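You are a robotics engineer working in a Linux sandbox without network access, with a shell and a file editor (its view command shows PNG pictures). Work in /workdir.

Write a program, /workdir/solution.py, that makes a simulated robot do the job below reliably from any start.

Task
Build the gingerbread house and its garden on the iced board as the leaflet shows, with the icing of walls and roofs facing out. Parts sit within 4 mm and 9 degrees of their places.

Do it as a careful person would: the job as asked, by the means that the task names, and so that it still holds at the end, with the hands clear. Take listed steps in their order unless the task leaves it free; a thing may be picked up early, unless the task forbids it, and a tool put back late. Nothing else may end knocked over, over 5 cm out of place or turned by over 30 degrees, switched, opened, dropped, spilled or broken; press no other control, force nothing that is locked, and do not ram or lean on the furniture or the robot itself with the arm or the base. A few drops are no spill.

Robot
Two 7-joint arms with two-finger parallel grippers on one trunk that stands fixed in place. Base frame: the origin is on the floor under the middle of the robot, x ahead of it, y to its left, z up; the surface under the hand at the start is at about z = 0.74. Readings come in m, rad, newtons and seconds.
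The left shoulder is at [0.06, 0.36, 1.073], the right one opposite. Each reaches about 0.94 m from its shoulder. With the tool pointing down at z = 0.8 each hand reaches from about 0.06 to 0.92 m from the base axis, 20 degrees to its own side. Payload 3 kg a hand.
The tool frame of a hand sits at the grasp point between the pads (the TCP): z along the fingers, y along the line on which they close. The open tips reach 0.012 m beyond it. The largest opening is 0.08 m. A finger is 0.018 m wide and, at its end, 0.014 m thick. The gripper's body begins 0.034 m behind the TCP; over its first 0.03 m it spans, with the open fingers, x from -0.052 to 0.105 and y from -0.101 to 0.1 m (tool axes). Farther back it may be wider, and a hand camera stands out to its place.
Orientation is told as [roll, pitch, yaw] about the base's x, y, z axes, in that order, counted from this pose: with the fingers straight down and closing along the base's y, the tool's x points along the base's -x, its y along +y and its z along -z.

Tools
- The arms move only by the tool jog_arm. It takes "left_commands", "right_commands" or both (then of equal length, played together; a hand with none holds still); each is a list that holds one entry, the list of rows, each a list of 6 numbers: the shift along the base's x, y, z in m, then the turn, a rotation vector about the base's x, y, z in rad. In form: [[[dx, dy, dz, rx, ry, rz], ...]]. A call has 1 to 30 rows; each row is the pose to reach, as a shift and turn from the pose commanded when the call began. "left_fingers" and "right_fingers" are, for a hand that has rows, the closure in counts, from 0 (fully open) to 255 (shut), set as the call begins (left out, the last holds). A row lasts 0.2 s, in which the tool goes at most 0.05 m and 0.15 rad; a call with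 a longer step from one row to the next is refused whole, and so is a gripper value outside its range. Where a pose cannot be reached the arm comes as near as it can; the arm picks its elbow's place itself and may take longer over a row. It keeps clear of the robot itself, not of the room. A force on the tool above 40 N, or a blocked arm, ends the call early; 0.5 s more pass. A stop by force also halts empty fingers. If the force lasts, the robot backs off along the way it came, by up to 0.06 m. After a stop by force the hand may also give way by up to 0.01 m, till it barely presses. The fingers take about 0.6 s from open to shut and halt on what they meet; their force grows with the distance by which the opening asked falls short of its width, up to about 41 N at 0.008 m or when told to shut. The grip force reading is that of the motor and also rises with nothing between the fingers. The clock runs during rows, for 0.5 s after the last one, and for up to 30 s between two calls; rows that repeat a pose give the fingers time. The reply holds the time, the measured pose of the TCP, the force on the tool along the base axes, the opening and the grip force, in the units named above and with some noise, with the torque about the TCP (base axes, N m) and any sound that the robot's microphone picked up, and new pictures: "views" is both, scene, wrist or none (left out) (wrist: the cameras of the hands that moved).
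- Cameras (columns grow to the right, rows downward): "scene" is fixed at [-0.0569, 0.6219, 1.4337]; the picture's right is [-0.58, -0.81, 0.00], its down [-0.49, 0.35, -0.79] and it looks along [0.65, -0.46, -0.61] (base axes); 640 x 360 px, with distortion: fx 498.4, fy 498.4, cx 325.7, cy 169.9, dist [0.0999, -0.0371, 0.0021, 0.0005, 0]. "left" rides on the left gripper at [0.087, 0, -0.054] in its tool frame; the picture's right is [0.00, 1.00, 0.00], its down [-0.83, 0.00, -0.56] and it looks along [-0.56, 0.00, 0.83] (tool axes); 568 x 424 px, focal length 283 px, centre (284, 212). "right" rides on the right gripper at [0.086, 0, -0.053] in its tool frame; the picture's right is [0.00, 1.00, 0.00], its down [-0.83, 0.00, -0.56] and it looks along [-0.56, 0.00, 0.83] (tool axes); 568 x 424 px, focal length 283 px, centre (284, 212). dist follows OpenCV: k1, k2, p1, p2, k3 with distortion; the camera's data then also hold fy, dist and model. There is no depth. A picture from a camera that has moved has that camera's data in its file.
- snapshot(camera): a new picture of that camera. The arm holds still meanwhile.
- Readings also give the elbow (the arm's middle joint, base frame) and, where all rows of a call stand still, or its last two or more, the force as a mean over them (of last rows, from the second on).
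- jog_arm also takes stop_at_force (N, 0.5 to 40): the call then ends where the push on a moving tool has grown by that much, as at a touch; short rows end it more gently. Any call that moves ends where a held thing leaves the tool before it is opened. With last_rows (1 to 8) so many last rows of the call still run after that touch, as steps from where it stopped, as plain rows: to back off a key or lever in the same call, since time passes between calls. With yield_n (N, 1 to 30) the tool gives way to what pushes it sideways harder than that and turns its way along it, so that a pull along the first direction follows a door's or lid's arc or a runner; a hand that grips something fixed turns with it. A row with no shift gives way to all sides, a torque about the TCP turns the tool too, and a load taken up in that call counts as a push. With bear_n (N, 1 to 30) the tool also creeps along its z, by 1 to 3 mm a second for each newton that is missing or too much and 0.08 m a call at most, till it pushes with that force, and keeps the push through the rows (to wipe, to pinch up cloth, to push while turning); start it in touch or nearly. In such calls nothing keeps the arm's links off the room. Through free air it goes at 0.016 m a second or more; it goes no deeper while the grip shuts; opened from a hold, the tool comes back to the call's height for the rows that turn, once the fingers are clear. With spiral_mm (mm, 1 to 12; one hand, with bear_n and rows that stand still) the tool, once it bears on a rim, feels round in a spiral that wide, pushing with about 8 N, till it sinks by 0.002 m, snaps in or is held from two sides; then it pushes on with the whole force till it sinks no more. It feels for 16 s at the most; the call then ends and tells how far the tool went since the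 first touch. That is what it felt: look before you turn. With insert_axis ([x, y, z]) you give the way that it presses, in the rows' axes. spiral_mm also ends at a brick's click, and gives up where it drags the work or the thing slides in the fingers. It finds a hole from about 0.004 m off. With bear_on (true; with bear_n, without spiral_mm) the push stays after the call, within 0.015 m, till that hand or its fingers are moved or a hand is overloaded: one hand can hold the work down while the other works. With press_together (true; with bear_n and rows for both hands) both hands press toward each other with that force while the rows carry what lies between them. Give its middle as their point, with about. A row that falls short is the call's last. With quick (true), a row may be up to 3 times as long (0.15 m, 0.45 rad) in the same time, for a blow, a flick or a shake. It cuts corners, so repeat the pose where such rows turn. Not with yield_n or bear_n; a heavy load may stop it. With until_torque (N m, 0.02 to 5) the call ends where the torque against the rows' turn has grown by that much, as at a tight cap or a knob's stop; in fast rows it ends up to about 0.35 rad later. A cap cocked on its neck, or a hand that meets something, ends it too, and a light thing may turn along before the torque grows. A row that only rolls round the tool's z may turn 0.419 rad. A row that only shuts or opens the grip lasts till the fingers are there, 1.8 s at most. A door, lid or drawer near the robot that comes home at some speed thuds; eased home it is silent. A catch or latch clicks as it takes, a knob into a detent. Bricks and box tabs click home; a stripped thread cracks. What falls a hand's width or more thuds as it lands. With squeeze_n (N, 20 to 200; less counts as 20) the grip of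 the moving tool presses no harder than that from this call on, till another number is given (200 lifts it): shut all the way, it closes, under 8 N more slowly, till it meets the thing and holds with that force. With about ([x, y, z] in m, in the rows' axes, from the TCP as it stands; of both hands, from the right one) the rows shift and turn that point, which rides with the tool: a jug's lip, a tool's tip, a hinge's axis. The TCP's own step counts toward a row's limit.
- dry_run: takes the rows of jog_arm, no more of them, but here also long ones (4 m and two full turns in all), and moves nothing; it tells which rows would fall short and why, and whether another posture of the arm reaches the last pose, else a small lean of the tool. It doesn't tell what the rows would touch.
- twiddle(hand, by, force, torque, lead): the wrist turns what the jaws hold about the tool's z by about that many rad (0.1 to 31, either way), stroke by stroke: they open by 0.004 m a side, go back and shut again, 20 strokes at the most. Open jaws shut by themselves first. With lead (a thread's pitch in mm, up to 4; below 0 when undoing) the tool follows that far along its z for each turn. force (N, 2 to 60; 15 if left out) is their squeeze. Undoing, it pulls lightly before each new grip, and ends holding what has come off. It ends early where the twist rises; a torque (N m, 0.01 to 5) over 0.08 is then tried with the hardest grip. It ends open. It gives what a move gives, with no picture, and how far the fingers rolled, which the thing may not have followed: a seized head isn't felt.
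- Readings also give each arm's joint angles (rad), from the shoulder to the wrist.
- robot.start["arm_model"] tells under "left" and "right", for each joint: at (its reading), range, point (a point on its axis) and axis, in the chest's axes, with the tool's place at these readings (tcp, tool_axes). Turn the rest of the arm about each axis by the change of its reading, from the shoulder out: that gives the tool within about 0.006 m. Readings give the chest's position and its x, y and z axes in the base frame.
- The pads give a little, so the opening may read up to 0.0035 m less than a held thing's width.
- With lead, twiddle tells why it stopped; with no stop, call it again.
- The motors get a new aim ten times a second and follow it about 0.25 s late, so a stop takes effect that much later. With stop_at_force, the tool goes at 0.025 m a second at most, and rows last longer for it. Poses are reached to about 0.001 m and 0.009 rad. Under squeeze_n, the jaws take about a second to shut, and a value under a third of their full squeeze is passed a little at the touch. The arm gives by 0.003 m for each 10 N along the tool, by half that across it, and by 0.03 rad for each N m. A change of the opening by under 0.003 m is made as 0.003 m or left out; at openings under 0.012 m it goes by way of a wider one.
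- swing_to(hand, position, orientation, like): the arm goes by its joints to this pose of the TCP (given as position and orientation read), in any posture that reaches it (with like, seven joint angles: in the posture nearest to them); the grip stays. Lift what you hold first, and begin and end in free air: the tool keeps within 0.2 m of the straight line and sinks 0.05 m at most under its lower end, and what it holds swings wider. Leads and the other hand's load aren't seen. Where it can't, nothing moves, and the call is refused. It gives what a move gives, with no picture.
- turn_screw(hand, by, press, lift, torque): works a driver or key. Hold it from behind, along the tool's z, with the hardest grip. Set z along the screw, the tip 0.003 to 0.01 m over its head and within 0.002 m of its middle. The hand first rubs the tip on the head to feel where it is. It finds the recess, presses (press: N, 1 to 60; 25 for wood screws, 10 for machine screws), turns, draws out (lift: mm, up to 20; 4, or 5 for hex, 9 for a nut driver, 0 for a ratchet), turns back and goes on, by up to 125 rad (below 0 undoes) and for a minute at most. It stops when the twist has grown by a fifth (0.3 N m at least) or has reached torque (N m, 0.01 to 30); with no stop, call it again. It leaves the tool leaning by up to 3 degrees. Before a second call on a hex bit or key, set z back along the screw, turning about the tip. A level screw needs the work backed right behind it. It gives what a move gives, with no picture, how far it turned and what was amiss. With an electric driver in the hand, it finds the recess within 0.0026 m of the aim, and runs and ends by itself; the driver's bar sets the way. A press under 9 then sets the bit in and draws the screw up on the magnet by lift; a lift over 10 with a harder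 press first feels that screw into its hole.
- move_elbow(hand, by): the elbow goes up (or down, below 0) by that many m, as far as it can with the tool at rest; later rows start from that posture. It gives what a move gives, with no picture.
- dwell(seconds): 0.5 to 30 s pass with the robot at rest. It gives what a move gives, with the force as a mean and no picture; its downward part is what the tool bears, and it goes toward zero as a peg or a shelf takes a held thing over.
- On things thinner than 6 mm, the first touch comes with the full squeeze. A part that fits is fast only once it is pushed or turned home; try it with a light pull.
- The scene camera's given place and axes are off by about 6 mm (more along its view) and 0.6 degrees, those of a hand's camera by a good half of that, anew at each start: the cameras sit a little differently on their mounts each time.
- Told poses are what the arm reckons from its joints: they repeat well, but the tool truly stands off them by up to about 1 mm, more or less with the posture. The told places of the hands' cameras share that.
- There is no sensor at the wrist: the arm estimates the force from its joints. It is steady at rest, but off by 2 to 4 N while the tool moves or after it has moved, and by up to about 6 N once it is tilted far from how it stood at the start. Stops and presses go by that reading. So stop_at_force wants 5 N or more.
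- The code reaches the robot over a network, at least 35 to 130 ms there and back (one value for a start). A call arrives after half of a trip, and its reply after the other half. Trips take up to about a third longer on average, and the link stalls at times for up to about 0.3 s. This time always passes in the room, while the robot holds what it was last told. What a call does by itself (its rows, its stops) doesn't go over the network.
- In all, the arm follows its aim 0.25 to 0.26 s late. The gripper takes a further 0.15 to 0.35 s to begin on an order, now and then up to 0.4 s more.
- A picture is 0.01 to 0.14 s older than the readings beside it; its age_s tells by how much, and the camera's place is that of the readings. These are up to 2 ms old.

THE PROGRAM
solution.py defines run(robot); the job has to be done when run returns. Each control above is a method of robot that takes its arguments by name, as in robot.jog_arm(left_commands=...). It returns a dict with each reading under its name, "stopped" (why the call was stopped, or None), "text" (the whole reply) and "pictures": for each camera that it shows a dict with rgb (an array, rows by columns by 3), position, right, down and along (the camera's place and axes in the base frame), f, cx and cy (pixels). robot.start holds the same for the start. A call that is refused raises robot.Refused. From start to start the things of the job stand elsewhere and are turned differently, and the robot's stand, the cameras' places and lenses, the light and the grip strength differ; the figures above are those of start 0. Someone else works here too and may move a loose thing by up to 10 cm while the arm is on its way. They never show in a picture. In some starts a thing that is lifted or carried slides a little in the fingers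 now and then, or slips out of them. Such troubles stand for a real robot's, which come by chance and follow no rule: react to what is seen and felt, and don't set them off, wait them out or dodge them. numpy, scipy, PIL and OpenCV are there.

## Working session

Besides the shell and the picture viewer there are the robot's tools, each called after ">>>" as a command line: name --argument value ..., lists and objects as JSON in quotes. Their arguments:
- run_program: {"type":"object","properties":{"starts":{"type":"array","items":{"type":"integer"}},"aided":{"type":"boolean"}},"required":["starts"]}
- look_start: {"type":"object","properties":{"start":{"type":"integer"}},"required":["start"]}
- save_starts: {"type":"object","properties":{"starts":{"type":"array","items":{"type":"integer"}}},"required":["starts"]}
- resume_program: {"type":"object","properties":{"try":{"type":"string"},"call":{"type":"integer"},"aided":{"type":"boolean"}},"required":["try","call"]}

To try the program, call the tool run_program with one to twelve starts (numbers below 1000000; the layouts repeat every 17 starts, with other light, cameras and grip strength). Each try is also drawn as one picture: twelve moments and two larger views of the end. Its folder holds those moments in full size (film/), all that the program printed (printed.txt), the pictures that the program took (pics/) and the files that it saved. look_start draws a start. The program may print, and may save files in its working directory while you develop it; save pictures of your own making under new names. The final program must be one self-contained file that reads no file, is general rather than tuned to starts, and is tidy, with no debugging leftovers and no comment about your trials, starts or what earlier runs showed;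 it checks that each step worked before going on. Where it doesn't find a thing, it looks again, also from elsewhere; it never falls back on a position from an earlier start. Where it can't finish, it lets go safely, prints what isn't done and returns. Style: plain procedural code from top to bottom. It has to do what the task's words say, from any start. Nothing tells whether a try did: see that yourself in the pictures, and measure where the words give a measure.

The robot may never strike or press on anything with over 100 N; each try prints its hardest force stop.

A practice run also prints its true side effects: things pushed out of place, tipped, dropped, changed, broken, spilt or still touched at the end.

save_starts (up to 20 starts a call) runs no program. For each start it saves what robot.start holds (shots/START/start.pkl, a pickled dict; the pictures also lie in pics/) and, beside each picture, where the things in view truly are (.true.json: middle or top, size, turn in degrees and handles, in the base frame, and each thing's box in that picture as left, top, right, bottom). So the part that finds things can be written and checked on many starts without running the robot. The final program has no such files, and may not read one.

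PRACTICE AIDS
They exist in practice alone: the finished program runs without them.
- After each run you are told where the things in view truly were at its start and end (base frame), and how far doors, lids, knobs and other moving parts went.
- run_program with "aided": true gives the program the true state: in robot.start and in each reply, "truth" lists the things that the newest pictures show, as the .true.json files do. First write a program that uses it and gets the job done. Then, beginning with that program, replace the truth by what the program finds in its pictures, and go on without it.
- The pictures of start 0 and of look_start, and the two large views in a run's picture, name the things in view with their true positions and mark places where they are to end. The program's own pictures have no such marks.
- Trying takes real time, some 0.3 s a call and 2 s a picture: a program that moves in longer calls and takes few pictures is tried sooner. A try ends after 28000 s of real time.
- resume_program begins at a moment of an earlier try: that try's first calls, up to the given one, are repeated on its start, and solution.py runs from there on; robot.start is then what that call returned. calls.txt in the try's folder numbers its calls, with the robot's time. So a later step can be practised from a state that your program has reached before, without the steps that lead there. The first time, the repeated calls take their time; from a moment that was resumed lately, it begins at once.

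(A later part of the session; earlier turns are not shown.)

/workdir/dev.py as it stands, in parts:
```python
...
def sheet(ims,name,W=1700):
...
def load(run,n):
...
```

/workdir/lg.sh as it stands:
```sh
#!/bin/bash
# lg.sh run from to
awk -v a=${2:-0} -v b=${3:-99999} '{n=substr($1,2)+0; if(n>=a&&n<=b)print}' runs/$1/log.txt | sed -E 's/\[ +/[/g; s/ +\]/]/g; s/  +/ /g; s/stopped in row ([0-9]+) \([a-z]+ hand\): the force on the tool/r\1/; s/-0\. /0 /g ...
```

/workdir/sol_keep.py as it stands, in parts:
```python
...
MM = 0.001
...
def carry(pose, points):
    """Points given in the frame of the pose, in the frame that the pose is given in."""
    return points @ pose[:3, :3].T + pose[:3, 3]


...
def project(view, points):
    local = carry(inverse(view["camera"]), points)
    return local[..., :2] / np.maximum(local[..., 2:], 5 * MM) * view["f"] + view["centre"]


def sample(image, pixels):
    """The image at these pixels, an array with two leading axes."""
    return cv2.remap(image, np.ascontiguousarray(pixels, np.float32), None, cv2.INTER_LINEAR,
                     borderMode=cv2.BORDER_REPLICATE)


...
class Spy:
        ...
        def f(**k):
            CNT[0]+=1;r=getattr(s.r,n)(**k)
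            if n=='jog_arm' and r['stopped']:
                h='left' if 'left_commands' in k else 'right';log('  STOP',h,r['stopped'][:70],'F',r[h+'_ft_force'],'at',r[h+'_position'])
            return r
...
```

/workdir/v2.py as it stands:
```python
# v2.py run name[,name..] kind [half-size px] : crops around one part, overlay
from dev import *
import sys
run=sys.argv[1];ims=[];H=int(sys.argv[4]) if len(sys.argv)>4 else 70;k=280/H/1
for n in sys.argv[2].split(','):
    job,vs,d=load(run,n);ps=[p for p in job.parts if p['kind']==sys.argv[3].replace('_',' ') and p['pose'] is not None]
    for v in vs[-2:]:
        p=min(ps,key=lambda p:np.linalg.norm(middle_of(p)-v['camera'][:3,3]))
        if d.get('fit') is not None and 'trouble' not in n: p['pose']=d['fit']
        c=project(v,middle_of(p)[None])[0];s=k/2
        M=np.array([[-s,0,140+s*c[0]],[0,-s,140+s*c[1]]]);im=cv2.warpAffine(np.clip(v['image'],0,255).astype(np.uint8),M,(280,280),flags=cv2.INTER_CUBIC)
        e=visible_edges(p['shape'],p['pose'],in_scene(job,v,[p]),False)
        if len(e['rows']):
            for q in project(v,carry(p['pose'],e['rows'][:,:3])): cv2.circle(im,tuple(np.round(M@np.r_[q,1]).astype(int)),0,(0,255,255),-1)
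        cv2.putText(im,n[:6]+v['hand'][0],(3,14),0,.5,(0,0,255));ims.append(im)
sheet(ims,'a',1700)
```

View /workdir/pics/a.png

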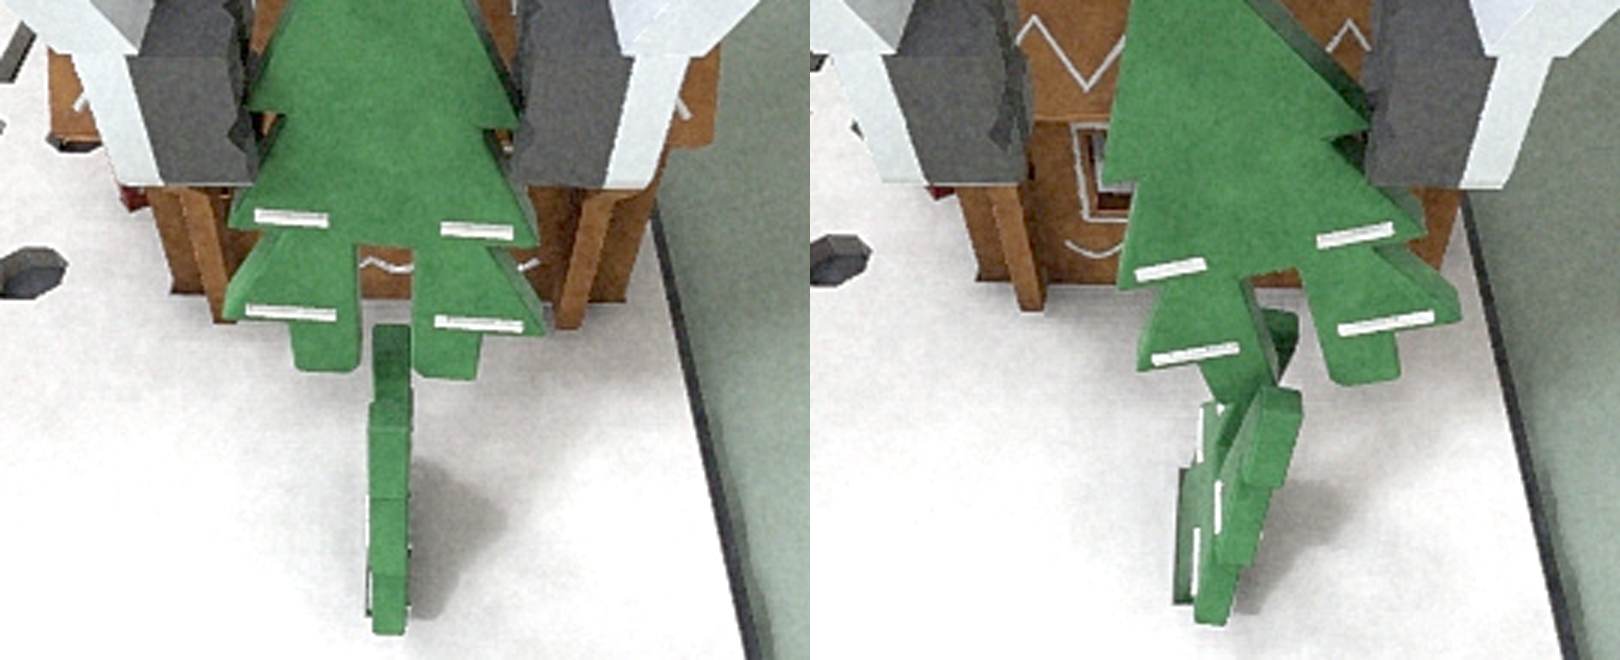

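```bash
cd /workdir && ./lg.sh 020_start123 225 660 175 | grep -v "try without" | head -90
```

```text
[227 442s] held s0.85 n68 MOVED from 0.70/2 ch [-0.5 -0.5 -0.9][-1.2 1.7 -0.1] goal [-0.1 -0.4 7.][-1.2 1.5 -0.2] TRUE[1. 0.5 2.4] y35 tilt0
[232 446s] held s0.74 n79 stay/2 ch [-0.1 0.1 -0.][0 0 -0.] goal [0. -0.9 11.][-0.3 0. -0.3] TRUE[0.3 0.2 1.2] y35 tilt2
[235 450s] held s0.84 n65 stay/2 ch [-0.1 0. -0.][0 0 -0.] goal [0.1 -0.8 0.7][-0.4 0. -0.3] TRUE[0.3 1.2 1.4] y35 tilt2
[239 455s] PLACED door s0.92 n118 MOVED from 0.66/2 [1.3 -0.1 0.1][0 0.1 -0.9] TRUE[0. 0.6 1.1] y35 tilt0
[239 455s] STEP left roof
[239 455s] PLAN roof 1s l w22 p[0 -16 31] z[0. 0 -1.] c0.5 g8.0 s0.0 > l w22 p[0 -16 31] z[0. -0.71 -0.71] c0.9 g8.0 s0.0 GOAL
[248 476s] watch [618.3 -27.5 1017.5][-92.4 -131.7 -71.1]
[249 477s] grip s0.64 c1.0 n281 stay/5 [0.4 -0.6 0.3][0.1 0.1 0.2] TRUE[9.1 6.4 0.7] y120 tilt0
[251 480s] STOP left r5 changed by as much F [0.5, -0.1, 0.5] at [0.5369, -0.1487, 0.7721]
[252 483s] TROUBLE the left hand did not get hold of the roof: r5 changed by as much as was asked; the commanded pose now lies on the row's line, as far along as the tool got 
[285 544s] NEAR [0.54 -0.15 0.76] 2s missing [] 0
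[285 544s] STEP left roof
[285 544s] PLAN roof 1s l w22 p[0 -16 31] z[0 0. -1.] c0.5 g8.0 s0.0 > l w22 p[0 -16 31] z[0. -0.71 -0.71] c0.9 g8.0 s0.0 GOAL
[294 565s] watch [618.8 -26.7 1018.5][40.1 149. 66.2]
[295 566s] grip s0.64 c1.0 n298 stay/5 [0.4 -0.6 0.4][0. 0.1 0.1] TRUE[8.6 6.9 0.4] y120 tilt0
[297 568s] STOP left r5 changed by as much F [-0.5, 0.4, -0.2] at [0.5371, -0.1493, 0.7722]
[298 571s] TROUBLE the left hand did not get hold of the roof: r5 changed by as much as was asked; the commanded pose now lies on the row's line, as far along as the tool got 
[331 632s] NEAR [0.54 -0.15 0.76] 2s missing [] 0
[331 632s] STEP left roof
[331 632s] PLAN roof 1s l w22 p[0 -16 31] z[0 0. -1.] c0.5 g8.0 s0.0 > l w22 p[0 -16 31] z[0. -0.71 -0.71] c0.9 g8.0 s0.0 GOAL
[342 662s] watch [665. -35.9 1105.6][-34. 154.2 44.1]
[343 663s] grip s0.60 c1.0 n288 stay/5 [0. -0.1 -0.3][-0.1 -0.1 0.1] TRUE[9.6 6. 0.6] y120 tilt0
[347 670s] opening 0.0192 F [-0.7, 0.4, 1.6]
[359 696s] watch [671.4 -10.2 983.1][-113.2 -86.8 -50.2]
[361 698s] held s0.80 n411 MOVED from 0.35/4 ch [-8.3 4.1 -2.8][-1.1 -1. -1.] goal [-8.8 4. 24.7][-1.1 -0.8 -1.2] TRUE[-1.4 4.1 6.4] y-90 tilt45
[365 702s] held s0.81 n406 stay/2 ch [0. 0.1 -0.2][-0.2 0. -0.1] goal [-0.1 -0.1 10.3][-0.3 0.2 0.] TRUE[-1.2 3.9 6.4] y-88 tilt44
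[369 707s] held s0.86 n346 MOVED from 0.55/4 ch [0.5 -0.5 -0.9][1.5 0.8 0.8] goal [0.4 0. 0.3][1.6 0.8 0.8] TRUE[-1.2 3.1 6.7] y-88 tilt44
[373 712s] PLACED roof s0.76 n451 MOVED from 0.54/2 [-3.2 0.9 -0.4][1.6 0.1 -0.1] TRUE[-0.2 4.2 5.4] y-90 tilt45
[373 712s] STEP left roof
[373 712s] PLAN roof 1s l w22 p[0 -18 31] z[0. 0.03 -1.] c0.8 g8.0 s0.0 > l w22 p[0 -18 31] z[0. 0. -1.] c0.8 g8.0 s0.0 GOAL
[380 732s] watch [745.9 -10.6 984.1][-131. -17.2 7.8]
[381 732s] grip s0.90 c1.0 n138 MOVED from 0.44/2 [1.3 -1.3 -0.4][-1.1 1.6 -0.5] TRUE[-1.1 6. 6.3] y-90 tilt45
[385 739s] opening 0.019 F [-0.4, 0.6, 4.1]
[390 744s] held s0.75 n372 MOVED from 0.53/5 ch [-1.3 0.6 1.1][-1.1 -0.9 -0.5] goal [-2.3 0.3 27.9][-0.7 -1. -0.6] TRUE[-0.8 5.7 4.9] y-91 tilt45
[394 749s] held s0.80 n371 stay/2 ch [0. 0.1 0.][-0.5 0 0.] goal [-0.4 -0.1 10.6][-0.2 0. 0.2] TRUE[-0.9 4.9 5.1] y-89 tilt44
[397 752s] held s0.77 n333 MOVED from 0.58/2 ch [0.3 0.9 0.8][-2.9 0.1 -0.2] goal [0.1 0.8 1.6][-3.2 0.2 -0.] TRUE[-1.5 5.1 6.2] y-89 tilt45
[401 757s] PLACED roof s0.80 n404 MOVED from 0.67/2 [-1.1 1.6 0.5][-3. 0.2 -0.1] TRUE[0.7 5.3 6.3] y-89 tilt45
[401 757s] STEP right roof
[401 757s] PLAN roof 0s l w22 p[-3 -17 33] z[-0.26 0. -0.97] c0.9 g7.7 s0.0 > l w22 p[-3 -17 33] z[0.23 0.59 -0.77] c1.1 g8.0 s0.0 GOAL
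[408 783s] watch [707.3 198. 1216.3][151.3 -55.2 9.7]
[409 784s] grip s0.98 c1.0 n272 stay/1 [-0.1 -1.1 0.][0 0 0.2] TRUE[-0.1 0.8 0.9] y120 tilt0
[411 786s] STOP left r8 changed by as much F [-0.8, 1.5, 0.1] at [0.5537, 0.5863, 0.7613]
[415 792s] opening 0.0174 F [-0.9, 1.5, 0.0]
[422 808s] STOP left stopped in row 3 (left hand): the held thing left the tool; the comman F [-2.3, 2.0, -1.3] at [0.5598, 0.5675, 0.9513]
[422 809s] TROUBLE the roof slipped out of the left hand s0.98 n272
[447 852s] search roof s0.44 [556.6 543.1 754.4][-100.1 -18.6 15.3]
[447 852s] search roof s0.44 [534.6 599.7 742.1][-19.2 102.9 -125.9]
[447 852s] NEAR [0.56 0.57 0.76] 3s missing [] 0
[447 852s] STEP right roof
[447 852s] PLAN roof 0s l w22 p[0 -17 35] z[0.16 -0.42 -0.9] c1.0 g8.0 s0.0 > l w22 p[0 -17 35] z[0. 0.5 -0.87] c1.1 g8.0 s0.0 GOAL
[454 872s] watch [711.2 -301.8 983.7][-45.1 -123.6 -86.3]
[455 872s] TROUBLE the roof is not seen where it was s0.28 n307
[482 914s] NEAR [0.55 0.57 0.76] 1s missing [] 0
[482 914s] STEP right roof
[482 914s] PLAN roof 0s l w22 p[4 -17 31] z[-0.17 -0.27 -0.95] c0.9 g7.5 s0.0 > l w22 p[4 -17 31] z[0.26 0.68 -0.68] c1.2 g8.0 s0.0 GOAL
[492 937s] watch [707.3 198.1 1216.7][151.3 -55.2 9.7]
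[493 938s] grip s0.36 c1.0 n236 stay/7 [0.1 -0.6 -0.1][-0.1 0. 0.] TRUE[3.3 5.2 -3.] y114 tilt0
[497 945s] opening 0.0172 F [-0.5, 0.0, 1.7]
[511 987s] watch [707.3 198. 1216.7][151.3 -55.2 9.7]
[513 989s] held s0.60 n169 MOVED from 0.34/5 ch [-3.4 3.7 -4.7][-0.5 0.7 0.2] goal [-4.6 5.1 22.9][-0.5 0.6 0.1] TRUE[0.1 -5.3 5.9] y-85 tilt35
[517 993s] held s0.59 n165 stay/5 ch [-0.1 0. -0.][0 0. 0.] goal [-0.4 0.1 10.8][-0.1 0.4 0.1] TRUE[0 -5.3 6.8] y-85 tilt36
[521 998s] held s0.67 n150 stay/5 ch [-0.1 -0.2 0.][0 0. 0.] goal [-0.9 -0.2 0.7][0 0.1 0.1] TRUE[-0.4 -3.9 5.9] y-83 tilt42
[525 1003s] PLACED roof s0.79 n283 MOVED from 0.45/2 [-1.5 2.5 -2.5][5. -3.7 -0.] TRUE[1.7 -6.7 4.4] y-86 tilt45
[525 1003s] STEP right roof
[525 1003s] PLAN roof 1s l w22 p[0 -18 31] z[0.07 0.09 -0.99] c0.8 g6.9 s0.0 > l w22 p[0 -18 31] z[0. 0. -1.] c0.8 g8.0 s0.0 GOAL
[535 1030s] watch [711.2 -170.2 935.8][-45.1 -123.6 -86.3]
[536 1031s] grip s0.44 c1.0 n201 MOVED from 0.21/7 [0.4 -2. 0.2][-1. 0.2 1.8] TRUE[1.8 -5. 4.5] y-86 tilt45
[541 1038s] opening 0.0174 F [0.0, -0.4, 1.5]
[546 1043s] held s0.41 n434 MOVED from 0.01/21 ch [-0.6 -10.9 -8.3][-4.6 2.7 -1.1] goal [-1. -11. 19.8][-4.5 2.6 -1.2] TRUE[-0.7 4.3 13.7] y-91 tilt41
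[550 1048s] held s0.40 n410 stay/21 ch [0. -0.3 0.2][-0.1 0 -0.] goal [-0.2 -0.1 10.3][0 -0.2 -0.1] TRUE[-1. 3. 14.4] y-87 tilt45
[553 1053s] held s0.53 n324 MOVED from 0.31/21 ch [2.3 4.7 4.6][1.5 -0.5 0.7] goal [2.4 4.5 4.7][1.5 -0.7 0.6] TRUE[-3.1 -1. 8.4] y-87 tilt45
[558 1058s] held s0.38 n408 MOVED from 0.14/21 ch [-0.1 -4.3 -0.2][-2.3 -0.1 -0.8] goal [-0.2 -3.4 10.3][-2.2 -0.3 -0.7] TRUE[-3.2 2.5 10.2] y-94 tilt47
[562 1063s] held s0.38 n397 stay/21 ch [0 0.1 -0.2][0 0. -0.1] goal [-0.5 1.2 10.5][0.1 -0.2 -0.3] TRUE[-2.8 2.7 10.1] y-93 tilt49
[564 1064s] STOP left r7 changed by as much F [0.7, -0.8, 0.7] at [0.7055, 0.0635, 0.8632]
[567 1069s] held s0.40 n264 MOVED from 0.04/21 ch [-2.8 5.9 0.7][3.3 -0.1 -0.7] goal [-3. 6.1 2.6][3.4 0 -0.7] TRUE[-0.5 -1.9 8.7] y-95 tilt45
[572 1075s] held s0.49 n419 MOVED from 0.25/21 ch [-0.9 -2.9 -2.][-1.9 1.2 -1.6] goal [0.1 -3.5 9.][-1.6 1.3 -1.7] TRUE[-0.5 -0.2 11.3] y-94 tilt42
[576 1079s] held s0.47 n428 stay/21 ch [0.1 -0.3 0.1][0 0.1 0.] goal [-0.2 -1. 11.3][0.1 -0.1 -0.1] TRUE[-1. -0.1 11.3] y-91 tilt44
[579 1084s] held s0.38 n300 stay/21 ch [-0.1 0.3 -0.3][-0.1 0. 0.] goal [0.1 -0.5 0.5][0 0 -0.1] TRUE[-1.4 0.3 11.1] y-91 tilt44
[583 1090s] PLACED roof s0.35 n317 MOVED from 0.08/9 [6.8 2. -0.2][4.6 0. 0.3] TRUE[-7.9 -6.3 2.2] y-85 tilt45
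[583 1090s] STEP right roof
[583 1090s] PLAN roof 1s l w22 p[0 -18 31] z[0. 0.08 -1.] c0.8 g8.0 s0.0 > l w22 p[0 -18 31] z[0. 0. -1.] c0.8 g8.0 s0.0 GOAL
[587 1094s] watch [711.2 -170.2 935.8][-45.1 -123.6 -86.3]
[588 1096s] grip s0.43 c1.0 n202 MOVED from 0.35/7 [1.4 -1. 0.][-0.8 0.2 -0.1] TRUE[-9.4 -5.6 2.4] y-85 tilt45
[592 1104s] opening 0.0169 F [-0.9, -0.4, -0.8]
[597 1108s] held s0.35 n435 MOVED from 0.02/21 ch [-1.2 -1.3 0.7][-3.6 -0.3 -0.] goal [-1.6 -1. 29.3][-3.5 -0.2 -0.3] TRUE[1.3 -6.5 2.7] y-86 tilt42
[601 1113s] held s0.37 n404 stay/21 ch [0 0.1 -0.1][0.1 0. -0.1] goal [0.1 0.2 10.9][-0.1 -0.1 -0.2] TRUE[1.6 -6.3 2.7] y-86 tilt45
[604 1118s] held s0.34 n245 MOVED from 0.24/21 ch [-2.3 3.5 -1.7][3.8 0.1 -0.1] goal [-2.3 3.9 -0.4][3.7 0.2 -0.3] TRUE[3.9 -8.6 2.7] y-86 tilt45
[609 1123s] held s0.45 n416 MOVED from 0.36/21 ch [0.9 -6.5 -0.2][-4.3 -0.9 1.] goal [1.1 -5.3 10.7][-4.4 -1. 0.9] TRUE[3.4 -3.4 5.6] y-86 tilt41
[613 1128s] held s0.37 n399 stay/21 ch [-0.2 0.5 -0.1][0. 0 -0.] goal [0.3 1.1 11.1][-0.2 0.1 -0.] TRUE[3.4 -4.3 4.6] y-87 tilt45
[616 1132s] TROUBLE the roof is not seen well in the left hand s0.30 n278
```

```bash
cd /workdir && export OMP_NUM_THREADS=1 OPENBLAS_NUM_THREADS=1 && sed -i 's/for v in vs\[-2:\]:/for v in vs[-5:]:/' v2.py && python v2.py 020_start123 0249_grip,0285_near roof 110; cat src/c_vision.py | sed -n 95,208p; sed -n 1,75p src/f_search.py
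```

```text
def pixel_index(view, points):
    """Row and column of each point's pixel, and whether it is in the picture with nothing known before it."""
    local = (points - view["camera"][:3, 3].astype(points.dtype)) @ view["camera"][:3, :3].astype(points.dtype)
    scale = view["f"] / np.maximum(local[..., 2], 5 * MM)
    columns, rows = [(local[..., k] * scale + float(view["centre"][k] + 0.5)).astype(np.int32) for k in (0, 1)]
    inside = (columns > 2) & (columns < view["size"][0] - 3) & (rows > 2) & (rows < view["size"][1] - 3)
    index = rows * inside, columns * inside
    return index, inside & (local[..., 2] > 0.02) & (local[..., 2] < view["depth"][index] + 4 * MM)


def explained(view, colour):
    """The pixels where a known thing accounts for this colour."""
    mask = np.isin(view["known"], [COLOURS.index(colour), COLOURS.index("any")])
    return cv2.dilate(mask.astype(np.uint8), np.ones((5, 5), np.uint8))


def visible_edges(shape, pose, view, creases=False):
    """The points of the shape's edges that stand out in the view, in the shape's frame."""
    eye = view["camera"][:3, 3]
    edges = shape["edges"]
    to_eye = carry(inverse(pose), eye) - edges[:, :3]
    facing = [np.sum(unit(to_eye) * edges[:, k:k + 3], 1) for k in (6, 9)]
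    outline = (facing[0] > 0) != (facing[1] > 0)
    sharp = (np.minimum(*facing) > 0.12) & (np.sum(edges[:, 6:9] * edges[:, 9:12], 1) < 0.75)
    points = carry(pose, edges[:, :3])
    wanted = edges[:, 2] > -1e-6 if shape is BOARD else outline | (sharp & creases)
    keep = np.flatnonzero(wanted & pixel_index(view, points)[1])
    edges, outline, points, colours = edges[keep], outline[keep], points[keep], shape["edge_colours"][keep]
    if shape is BOARD:
        return dict(rows=edges, outline=outline | True, colours=colours, telling=outline | True)
    outward = unit(np.cross(edges[:, 3:6], to_eye[keep]))
    outward *= np.sign(np.sum(outward * (edges[:, 6:9] + edges[:, 9:12]), 1) + 1e-9)[:, None]
    outward = outward @ pose[:3, :3].T
    beyond = points + 1.5 * outward * np.linalg.norm(to_eye[keep], axis=1, keepdims=True) / view["f"]
    clear = ~hides(shape, pose, eye, points + 0.3 * MM * outward * outline[:, None], 0.8 * MM)
    outline &= ~hides(shape, pose, eye, eye + 3 * (beyond - eye))
    clear &= outline | creases
    behind = np.array(COLOURS)[view["known"][pixel_index(view, beyond)[0]]]
    return dict(rows=edges[clear], outline=outline[clear], colours=colours[clear],
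                telling=(outline & (behind != colours))[clear])


def match_edges(edges, pose, view, reach):
    """Looks across each edge point for the edge in the picture, up to reach pixels away.

    Gives the points, how their pixel moves across the edge per metre, the pixels still to go, their
    weights in a fit, and how clearly each edge was seen."""
    rows = edges["rows"]
    points = carry(pose, rows[:, :3])
    if not len(rows):
        return points, points, *np.zeros((3, 0))
    pixels = project(view, points)
    along = project(view, carry(pose, rows[:, :3] + rows[:, 3:6] * rows[:, 12:])) - pixels
    length = np.linalg.norm(along, axis=1)
    along = unit(along)
    across = along[:, ::-1] * [1, -1]
    outward = project(view, carry(pose, rows[:, :3] + 0.2 * MM * (rows[:, 6:9] + rows[:, 9:12]))) - pixels
    across *= np.sign(np.sum(across * outward, 1) + 1e-9)[:, None]
    offsets = np.arange(-reach - 2, reach + 2.01, 0.5)
    line = pixels[:, None] + across[:, None] * offsets[:, None]
    profile = sum(sample(view["image"], line + k * along[:, None]) for k in (-0.8, 0, 0.8)) / 3
    slope = np.linalg.norm(profile[:, 5:-3] - profile[:, 3:-5], axis=2)
    level = np.linalg.norm(profile[:, 4:-4], axis=2) + 40
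    own = np.zeros(line.shape[:2], np.float32)
    for colour in set(edges["colours"]):
        own[edges["colours"] == colour] = sample(view["maps"][colour], line[edges["colours"] == colour]) / 255
    inside, outside = own[:, :-8], own[:, 8:]
    likely = np.where(edges["outline"][:, None], (0.05 + inside) * (1.15 - outside), 0.5 * inside * outside)
    peak = (slope[:, 1:-1] >= slope[:, :-2]) & (slope[:, 1:-1] > slope[:, 2:])
    score = (np.minimum(slope / level, 0.2) * likely * np.exp(-(offsets[4:-4] / reach) ** 2))[:, 1:-1] * peak
    best = score.argmax(1) + 1
    index = np.arange(len(rows))
    before, at, after = [slope[index, best + k] for k in (-1, 0, 1)]
    found = offsets[4:-4][best] + 0.25 * np.clip((before - after) / np.minimum(before - 2 * at + after, -1e-6), -1, 1)
    strength = step_up(at / level[index, best], 0.02, 0.08) * np.minimum(likely[index, best] * 1.5, 1)
    strength *= peak[index, best - 1]
    local = carry(inverse(view["camera"]), points)
    gradient = np.c_[across, -np.sum(across * local[:, :2], 1) / local[:, 2]] * view["f"] / local[:, 2:]
    return points, gradient @ view["camera"][:3, :3].T, found, strength * np.minimum(length / 2, 1), strength


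def motion_effect(points, gradient, about):
    """How the pixels move across their edges for a small shift and turn given in the frame about."""
    return np.c_[gradient @ about[:3, :3], np.cross(points - about[:3, 3], gradient) @ about[:3, :3]]


def robust_solve(effect, misses, weights, offset, spread, width):
    """The step that best removes the misses (pixels) while offset + step stays within its spread."""
    step = np.zeros(len(offset))
    for _ in range(4):
        trust = weights / (1 + ((misses - effect @ step) / width) ** 2) ** 2
        normal = effect.T @ (effect * trust[:, None]) + np.diag(spread ** -2.0)
        step = np.linalg.solve(normal, effect.T @ (trust * misses) - offset / spread ** 2)
    return step


def fit_pose(shape, pose, views, spread, reaches, about=None, creases=False):
    """Moves a shape till its edges lie on those in the views.

    The pose stays near its first value by spread: shifts and turns in the frame about, or the shape's middle.
    Gives the pose, the share of its edges that was found, and how many of their points were in sight."""
    about = pose @ shift(*shape["middle"]) if about is None else about
    held, twist = inverse(about) @ pose, np.zeros(6)
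    for count, reach in enumerate(reaches):
        if count % 2 == 0:
            edges = [visible_edges(shape, pose, view, creases) for view in views]
        matches = [(*match_edges(seen, pose, view, reach), seen["telling"]) for seen, view in zip(edges, views)]
        points, gradient, misses, weights, strength, telling = [np.concatenate(column) for column in zip(*matches)]
        effect = motion_effect(points, gradient, shifted(about, about[:3, :3] @ twist[:3]))
        step = robust_solve(effect, misses, weights, twist, spread, max(reach / 3, 0.7))
        twist += step
        pose = about @ from_twist(twist) @ held
    found = (strength > 0.35) & (np.abs(misses - effect @ step) < 1.2)
    return pose, (found & telling).sum() / (telling.sum() + 5), telling.sum()
# ---------------------------------------------------------------------------------------------------
# Finding the leaflet and the parts
# ---------------------------------------------------------------------------------------------------

FLIPS = [turn(x=np.pi), turn(y=np.pi), turn(y=np.pi / 2)]
RESTS = np.array([np.eye(4), turn(x=90 * DEG), turn(x=-90 * DEG), turn(y=90 * DEG), turn(y=-90 * DEG), turn(x=np.pi)])
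RACK_FLOOR = 4 * MM
SURE, LIKELY = 0.55, 0.38         # shares of a part's edges that have to be seen


def find_leaflet(job, views):
    """The leaflet's pose, from the step between paper and table along its lower edge and sides."""
    rim = [((x, 0, 0), (0, 0, 1)) for x in np.linspace(-200, 200, 14)]
    rim += [((side * 210, 0, z), (-side, 0, 0)) for side in (1, -1) for z in (15, 35, 55)]
    points, inward = np.array(rim).transpose(1, 0, 2)
    views = [in_scene(job, view, [job.leaflet]) for view in views]
    middle, span = np.array([0.22, 0, 0]), np.array([0.12, 0.16, 40 * DEG])
    for count, step in ((12000, 9), (3000, 4), (2000, 2)):
        tries = middle + span * job.random.uniform(-1, 1, (count, 3))
        poses = np.tile(np.eye(4), (count, 1, 1))
        poses[:, :3, :3] = Rotation.from_euler("z", tries[:, 2:]).as_matrix()
        poses[:, :3, 3] = np.c_[tries[:, :2], np.full(count, -BOARD_HEIGHT)]
        poses = job.board["pose"] @ poses @ LEAFLET_LEAN
        score = np.zeros(count)
        for view in views:
            (inner, seen), (outer, also) = [pixel_index(view, placed_points(poses, (points + s * step * inward) * MM))
                                            for s in (1, -1)]
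            white = view["maps"]["white"].astype(np.int16)
            score += np.sum((white[inner] - white[outer]) * seen * also, 1)
        middle, span = tries[score.argmax()], np.array([0.1, 0.3, 0.25]) * span
    return poses[score.argmax()]


def placed_points(poses, points):
    return points.astype(np.float32) @ np.swapaxes(poses[:, :3, :3], 1, 2).astype(np.float32) \
        + poses[:, None, :3, 3].astype(np.float32)


def gain_at(view, colour, index, credit=0.2):
    """For these pixels: 1 where they have the colour, but only credit if a known thing accounts for it, else -1."""
    if colour not in view["gains"]:
        view["gains"][colour] = (cv2.morphologyEx(view["maps"][colour], cv2.MORPH_CLOSE, np.ones((5, 5), np.uint8)) & 254
                                 | explained(view, colour))
    code = view["gains"][colour][index]
    return np.where(code & 1, 1 + credit, 2) * (code / 255) - 1


def surface_sample(shape, count):
    area = np.cumsum(shape["surface"][:, 6])
    picks = np.searchsorted(area, (np.arange(count) * 0.618034 % 1) * area[-1])
    return shape["surface"][picks], shape["surface_colours"][picks]


def colour_score(shape, poses, views, count, credit=0.2):
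    """For each pose: how much of the shape lies on its own colours, and how much of it is in sight at all."""
    surface, colours = surface_sample(shape, count)
    points = placed_points(poses, surface[:, :3])
    score, seen = np.zeros((2, len(poses)))
    for view in views:
        to_eye = np.einsum("nji,nj->ni", poses[:, :3, :3], view["camera"][:3, 3] - poses[:, :3, 3]) - shape["middle"]
        index, visible = pixel_index(view, points)
        weight = np.maximum(unit(to_eye) @ surface[:, 3:6].T, 0) * visible
        for colour in set(colours):
            own = colours == colour
            score += np.sum(weight[:, own] * gain_at(view, colour, (index[0][:, own], index[1][:, own]), credit), 1)
        seen += weight.sum(1)
    return score / count, seen / count


def best_views(views, point, count):
    """Those of the views that show the point from nearest."""
    cloud = point + 0.02 * np.vstack([np.eye(3), -np.eye(3)[:2], np.zeros((1, 3))])
    worth = [pixel_index(view, cloud)[1].mean() / np.linalg.norm(view["camera"][:3, 3] - point) for view in views]
    return [views[k] for k in np.argsort(worth)[::-1][:count] if worth[k] > 0] or views[:1]
```

View /workdir/pics/a.png

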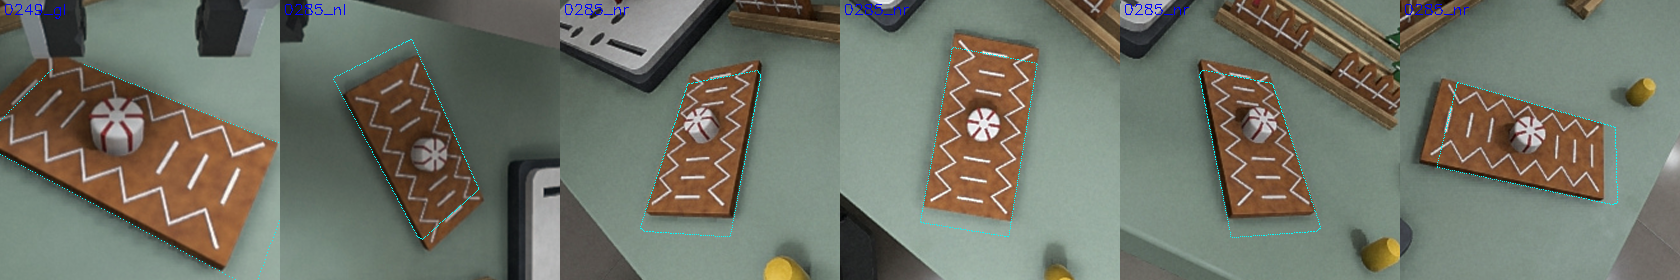

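```bash
cd /workdir && export OMP_NUM_THREADS=1 OPENBLAS_NUM_THREADS=1 && cat > t48.py <<'E'
from dev import *
ims=[]
for run,n in(('020_start123','0409_grip'),('020_start125','0274_grip'),('020_start127','0233_grip'),('020_start119','0267_grip')):
    fs=sorted(glob.glob(f'runs/{run}/d*_grip.pkl'),key=lambda f:abs(int(f.split('/d')[1][:4])-int(n[:4])));n=fs[0].split('/d')[1][:-4]
    job,vs,d=load(run,n);v=vs[0];P=d['fit']
    x,z=np.meshgrid(np.arange(-20,20,.1),np.arange(11,51,.1));g=np.stack([x,0*x-17,z],-1)*MM
    im=np.clip(sample(v['image'],project(v,carry(P,g))),0,255).astype(np.uint8).copy();cv2.circle(im,(200,200),110,(0,255,255),1);ims.append(im)
sheet(ims,'a')
E
python t48.py; sed -n 76,163p src/f_search.py; sed -n 197,276p src/f_search.py
```

```text
def floor_height(job, points):
    local = carry(inverse(job.board["pose"]), points)
    return job.table + BOARD_HEIGHT * (np.abs(local[..., :2]) < BOARD["box"][1, :2]).all(-1)


def colour_cloud(job, colour, views, middle, span):
    """Points in a box on the table that have the colour in the views, with nothing known to account for it."""
    points = job.random.uniform(-1, 1, (int(5e5 * span[0] * span[1] * 4) + 30000, 3))
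    points = np.c_[middle[:2] + points[:, :2] * span[:2], job.table + 3 * MM + points[:, 2] ** 2 * span[2]]
    score, seen = np.zeros((2, len(points)))
    for view in views:
        index, visible = pixel_index(view, points.astype(np.float32))
        score += gain_at(view, colour, index) * visible
        seen += visible
    return points[(score > 0.3 * seen) & (score > 1.1)]


def lowest_corner(shape, poses):
    return (poses[:, 2, :3] @ shape["corners"].T).min(1) + poses[:, 2, 3]


def scatter(job, shape, cloud, count):
    """Random poses with their middles in the cloud. Most of them rest on a side, the others lean."""
    random = job.random
    poses = RESTS[random.choice(6, count, p=[0.4, 0.22, 0.22, 0.05, 0.05, 0.06])]
    leaning = random.random(count) < 0.3
    lean = Rotation.from_rotvec(random.normal(0, 0.5, (count, 3)) * leaning[:, None])
    poses[:, :3, :3] = (Rotation.from_euler("z", random.uniform(0, 2 * np.pi, (count, 1))) * lean).as_matrix() @ poses[:, :3, :3]
    middles = cloud[random.integers(len(cloud), size=count)]
    poses[:, :3, 3] = middles - poses[:, :3, :3] @ shape["middle"]
    above = lowest_corner(shape, poses) - floor_height(job, middles)
    poses[:, 2, 3] -= np.where(random.random(count) < 0.75, above, np.minimum(above, 0))
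    return poses


def climb(job, shape, poses, views):
    """Lets each of the poses drift to a better colour score nearby."""
    random, count, brood = job.random, len(poses), 12
    for scale in np.geomspace(1, 0.15, 14):
        steps = random.normal(0, scale, (count, brood, 6)) * np.repeat([7 * MM, 0.2], 3)
        steps[:, ::2, 2:5] = 0
        steps[:, 0] = 0
        tries = np.repeat(poses, brood, 0) @ shift(*shape["middle"])
        tries[:, :3, :3] = Rotation.from_rotvec(steps[..., 3:].reshape(-1, 3)).as_matrix() @ tries[:, :3, :3]
        tries = shifted(tries, steps[..., :3].reshape(-1, 3)) @ shift(*-shape["middle"])
        tries[:, 2, 3] += np.maximum(job.table - lowest_corner(shape, tries), 0)
        scores = colour_score(shape, tries, views, 90)[0].reshape(count, brood)
        poses = tries[np.arange(count) * brood + scores.argmax(1)]
    return poses, scores.max(1)


def distinct(shape, poses, scores, count, apart):
    """The best of the poses that put the shape's box in different places."""
    marks = placed_points(poses, np.array([shape["middle"], *[shape["middle"] + axis for axis in np.diag(shape["box"][1] - shape["middle"])]]))
    marks[:, 1:] = np.abs(marks[:, 1:] - marks[:, :1])
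    order, kept = np.argsort(-scores)[:40 * count], []
    while len(order) and len(kept) < count:
        kept.append(order[0])
        order = order[np.abs(marks[order] - marks[order[0]]).max((1, 2)) > apart]
    return poses[kept]


def judged_fit(shape, pose, views, spread, reaches, credit=0.7, **options):
    """A fit, with how sure it is by edges and colours, and its merit against other fits in the same views."""
    pose, share, evidence = fit_pose(shape, pose, views, spread, reaches, **options)
    score, seen = colour_score(shape, pose[None], views, 600, credit)
    colour = step_up(score[0] / (seen[0] + 0.01), -0.4, 0.3)
    return SimpleNamespace(pose=pose, sureness=share * colour, colour=colour, views=views, evidence=evidence,
                           merit=share * colour * max(score[0], 0.01) * shape["surface"][:, 6].sum())


def tracked_fit(job, shape, pose, views, spread, about, tries):
    """Fits a part that has most likely stayed at the pose. A fit farther off, by about spread, has to be clearly better."""
    stayed = judged_fit(shape, pose, views, np.minimum(spread, np.repeat([0.25 * MM, 0.003], 3)), (2.5, 2, 2),
                        about=about, creases=True)
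    fits = []
    while len(fits) < tries and max(fit.sureness for fit in fits + [stayed]) < (0.88, 0.75, 0.75, 0.75, SURE)[min(len(fits), 4)]:
        start = about @ from_twist(job.random.normal(size=6) * spread * min(len(fits) / 6, 1.5)) @ inverse(about) @ pose
        fits.append(judged_fit(shape, start, views, spread, (9, 7, 5, 4, 3, 2, 2, 2), about=about, creases=True))
    moved = max(fits, key=lambda fit: fit.sureness * fit.merit, default=stayed)
    return moved if moved.sureness > stayed.sureness + 0.08 and moved.merit > stayed.merit else stayed


def is_doubtful(fit):
    """Whether the views speak against a fit. Few edges may stand out where a part is seen against its like."""
    return fit.sureness < 0.3 if fit.evidence > 40 else fit.colour < 0.4

def icing_forward(shape, pose, views):
    """Evidence that a plate's icing lies on its -y face (above 0) or on its other face (below 0)."""
    solid = shape["solids"][0]
    grid = np.stack(np.meshgrid(*[np.arange(solid["low"][k], solid["high"][k], 1.3 * MM) for k in range(3)]), -1)[0]
    grid = grid[outline_distance(solid, grid) < -2.5 * MM]
    evidence = 0
    for view in views:
        to_eye = unit(carry(inverse(pose), view["camera"][:3, 3]) - shape["middle"])
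        index, visible = pixel_index(view, carry(pose, grid * (1, -np.sign(to_eye[1]), 1)))
        if visible.sum() > 50 and abs(to_eye[1]) > 0.3:
            blue = view["image"][index][visible, 2] + 8
            iced = np.mean(blue > 1.8 * np.median(blue))
            evidence -= to_eye[1] * visible.mean() * np.clip(iced / 0.03 - 1, -1, 1)
    return evidence


def search(job, shape, views, middle, span):
    """The best fit of the shape in a box on the table, or None if its colour is not there."""
    cloud = colour_cloud(job, shape["colour"], views, middle, span)
    if len(cloud) < 2:
        return None
    poses = scatter(job, shape, cloud, int(np.clip(12 * len(cloud), 3000, 16000)))
    poses = distinct(shape, poses, colour_score(shape, poses, views, 36)[0], 50, 12 * MM)
    poses = distinct(shape, *climb(job, shape, poses, views), 6, 8 * MM)
    fits = [refit(job, shape, pose, best_views(views, carry(pose, shape["middle"]), 6)) for pose in poses]
    best = max(fits, key=lambda fit: fit.sureness * fit.merit)
    centre = shift(*shape["middle"])
    flipped = climb(job, shape, np.array([best.pose @ centre @ flip @ inverse(centre) for flip in FLIPS]), best.views)[0]
    return max([best] + [refit(job, shape, pose, best.views) for pose in (best.pose, *flipped)], key=lambda fit: fit.merit)


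def likeliest_part(job, part, fit):
    """Among the missing parts that look alike, the one that fits best where this one was found, with its fit."""
    best = part, fit
    for rival in job.parts:
        shape = rival["shape"]
        if (rival["pose"] is None and shape is not part["shape"] and shape["colour"] == part["shape"]["colour"]
                and 0.7 < shape["radius"] / part["shape"]["radius"] < 1.45):
            starts = np.array([fit.pose, fit.pose @ shift(*part["shape"]["middle"] - shape["middle"])])
            for start in (fit.pose, *climb(job, shape, starts, fit.views)[0]):
                other = refit(job, shape, start, fit.views)
                if other.merit > best[1].merit:
                    best = rival, other
    return best


def search_missing(job, views, middle, span, needed):
    """Looks for the parts without a pose, the large ones first. Gives the places of finds that were not sure enough."""
    hints, seen = [], None
    for part in sorted(job.parts, key=lambda each: -each["shape"]["surface"][:, 6].sum()):
        while part["pose"] is None:
            seen = seen or [in_scene(job, view) for view in views]
            fit = search(job, part["shape"], seen, middle, span)
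            if fit is None or fit.sureness < needed:
                hints += [carry(fit.pose, part["shape"]["middle"])] if fit and fit.sureness > 0.1 else []
                break
            found, fit = likeliest_part(job, part, fit)
            turned = found["shape"]["plate"] and icing_forward(found["shape"], fit.pose, seen) < 0
            found["pose"] = settled(job, found["shape"], fit.pose) @ turn(z=np.pi * turned)
            seen = None
    return hints


def is_racked(job, part):
    return (part["pose"] is not None and part["shape"]["plate"] and part["pose"][2, 2] > 0.95
            and 1.5 * MM < part["pose"][2, 3] - job.table < 8 * MM)


def racks_under(job, parts):
    """The racks: one runs under each row of upright plates that stand a little above the table."""
    racked = [part for part in parts if is_racked(job, part)]
    racks = []
    for part in sorted(racked, key=lambda each: -each["shape"]["box"][1, 0]):
        pose = shift(*part["pose"][:2, 3], job.table) @ turn(z=heading_of(part["pose"]))
        row = [other for other in racked if (np.abs(carry(inverse(pose), other["pose"][:3, 3])[:2]) < (0.17, 0.01)).all()]
        if among(part, row):
            ends = np.concatenate([carry(inverse(pose) @ other["pose"], other["shape"]["corners"])[:, 0] for other in row])
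            racks.append(dict(shape=rack_shape(ends.min() / MM - 6, ends.max() / MM + 6), pose=pose))
            racked = [other for other in racked if not among(other, row)]
    return racks
```

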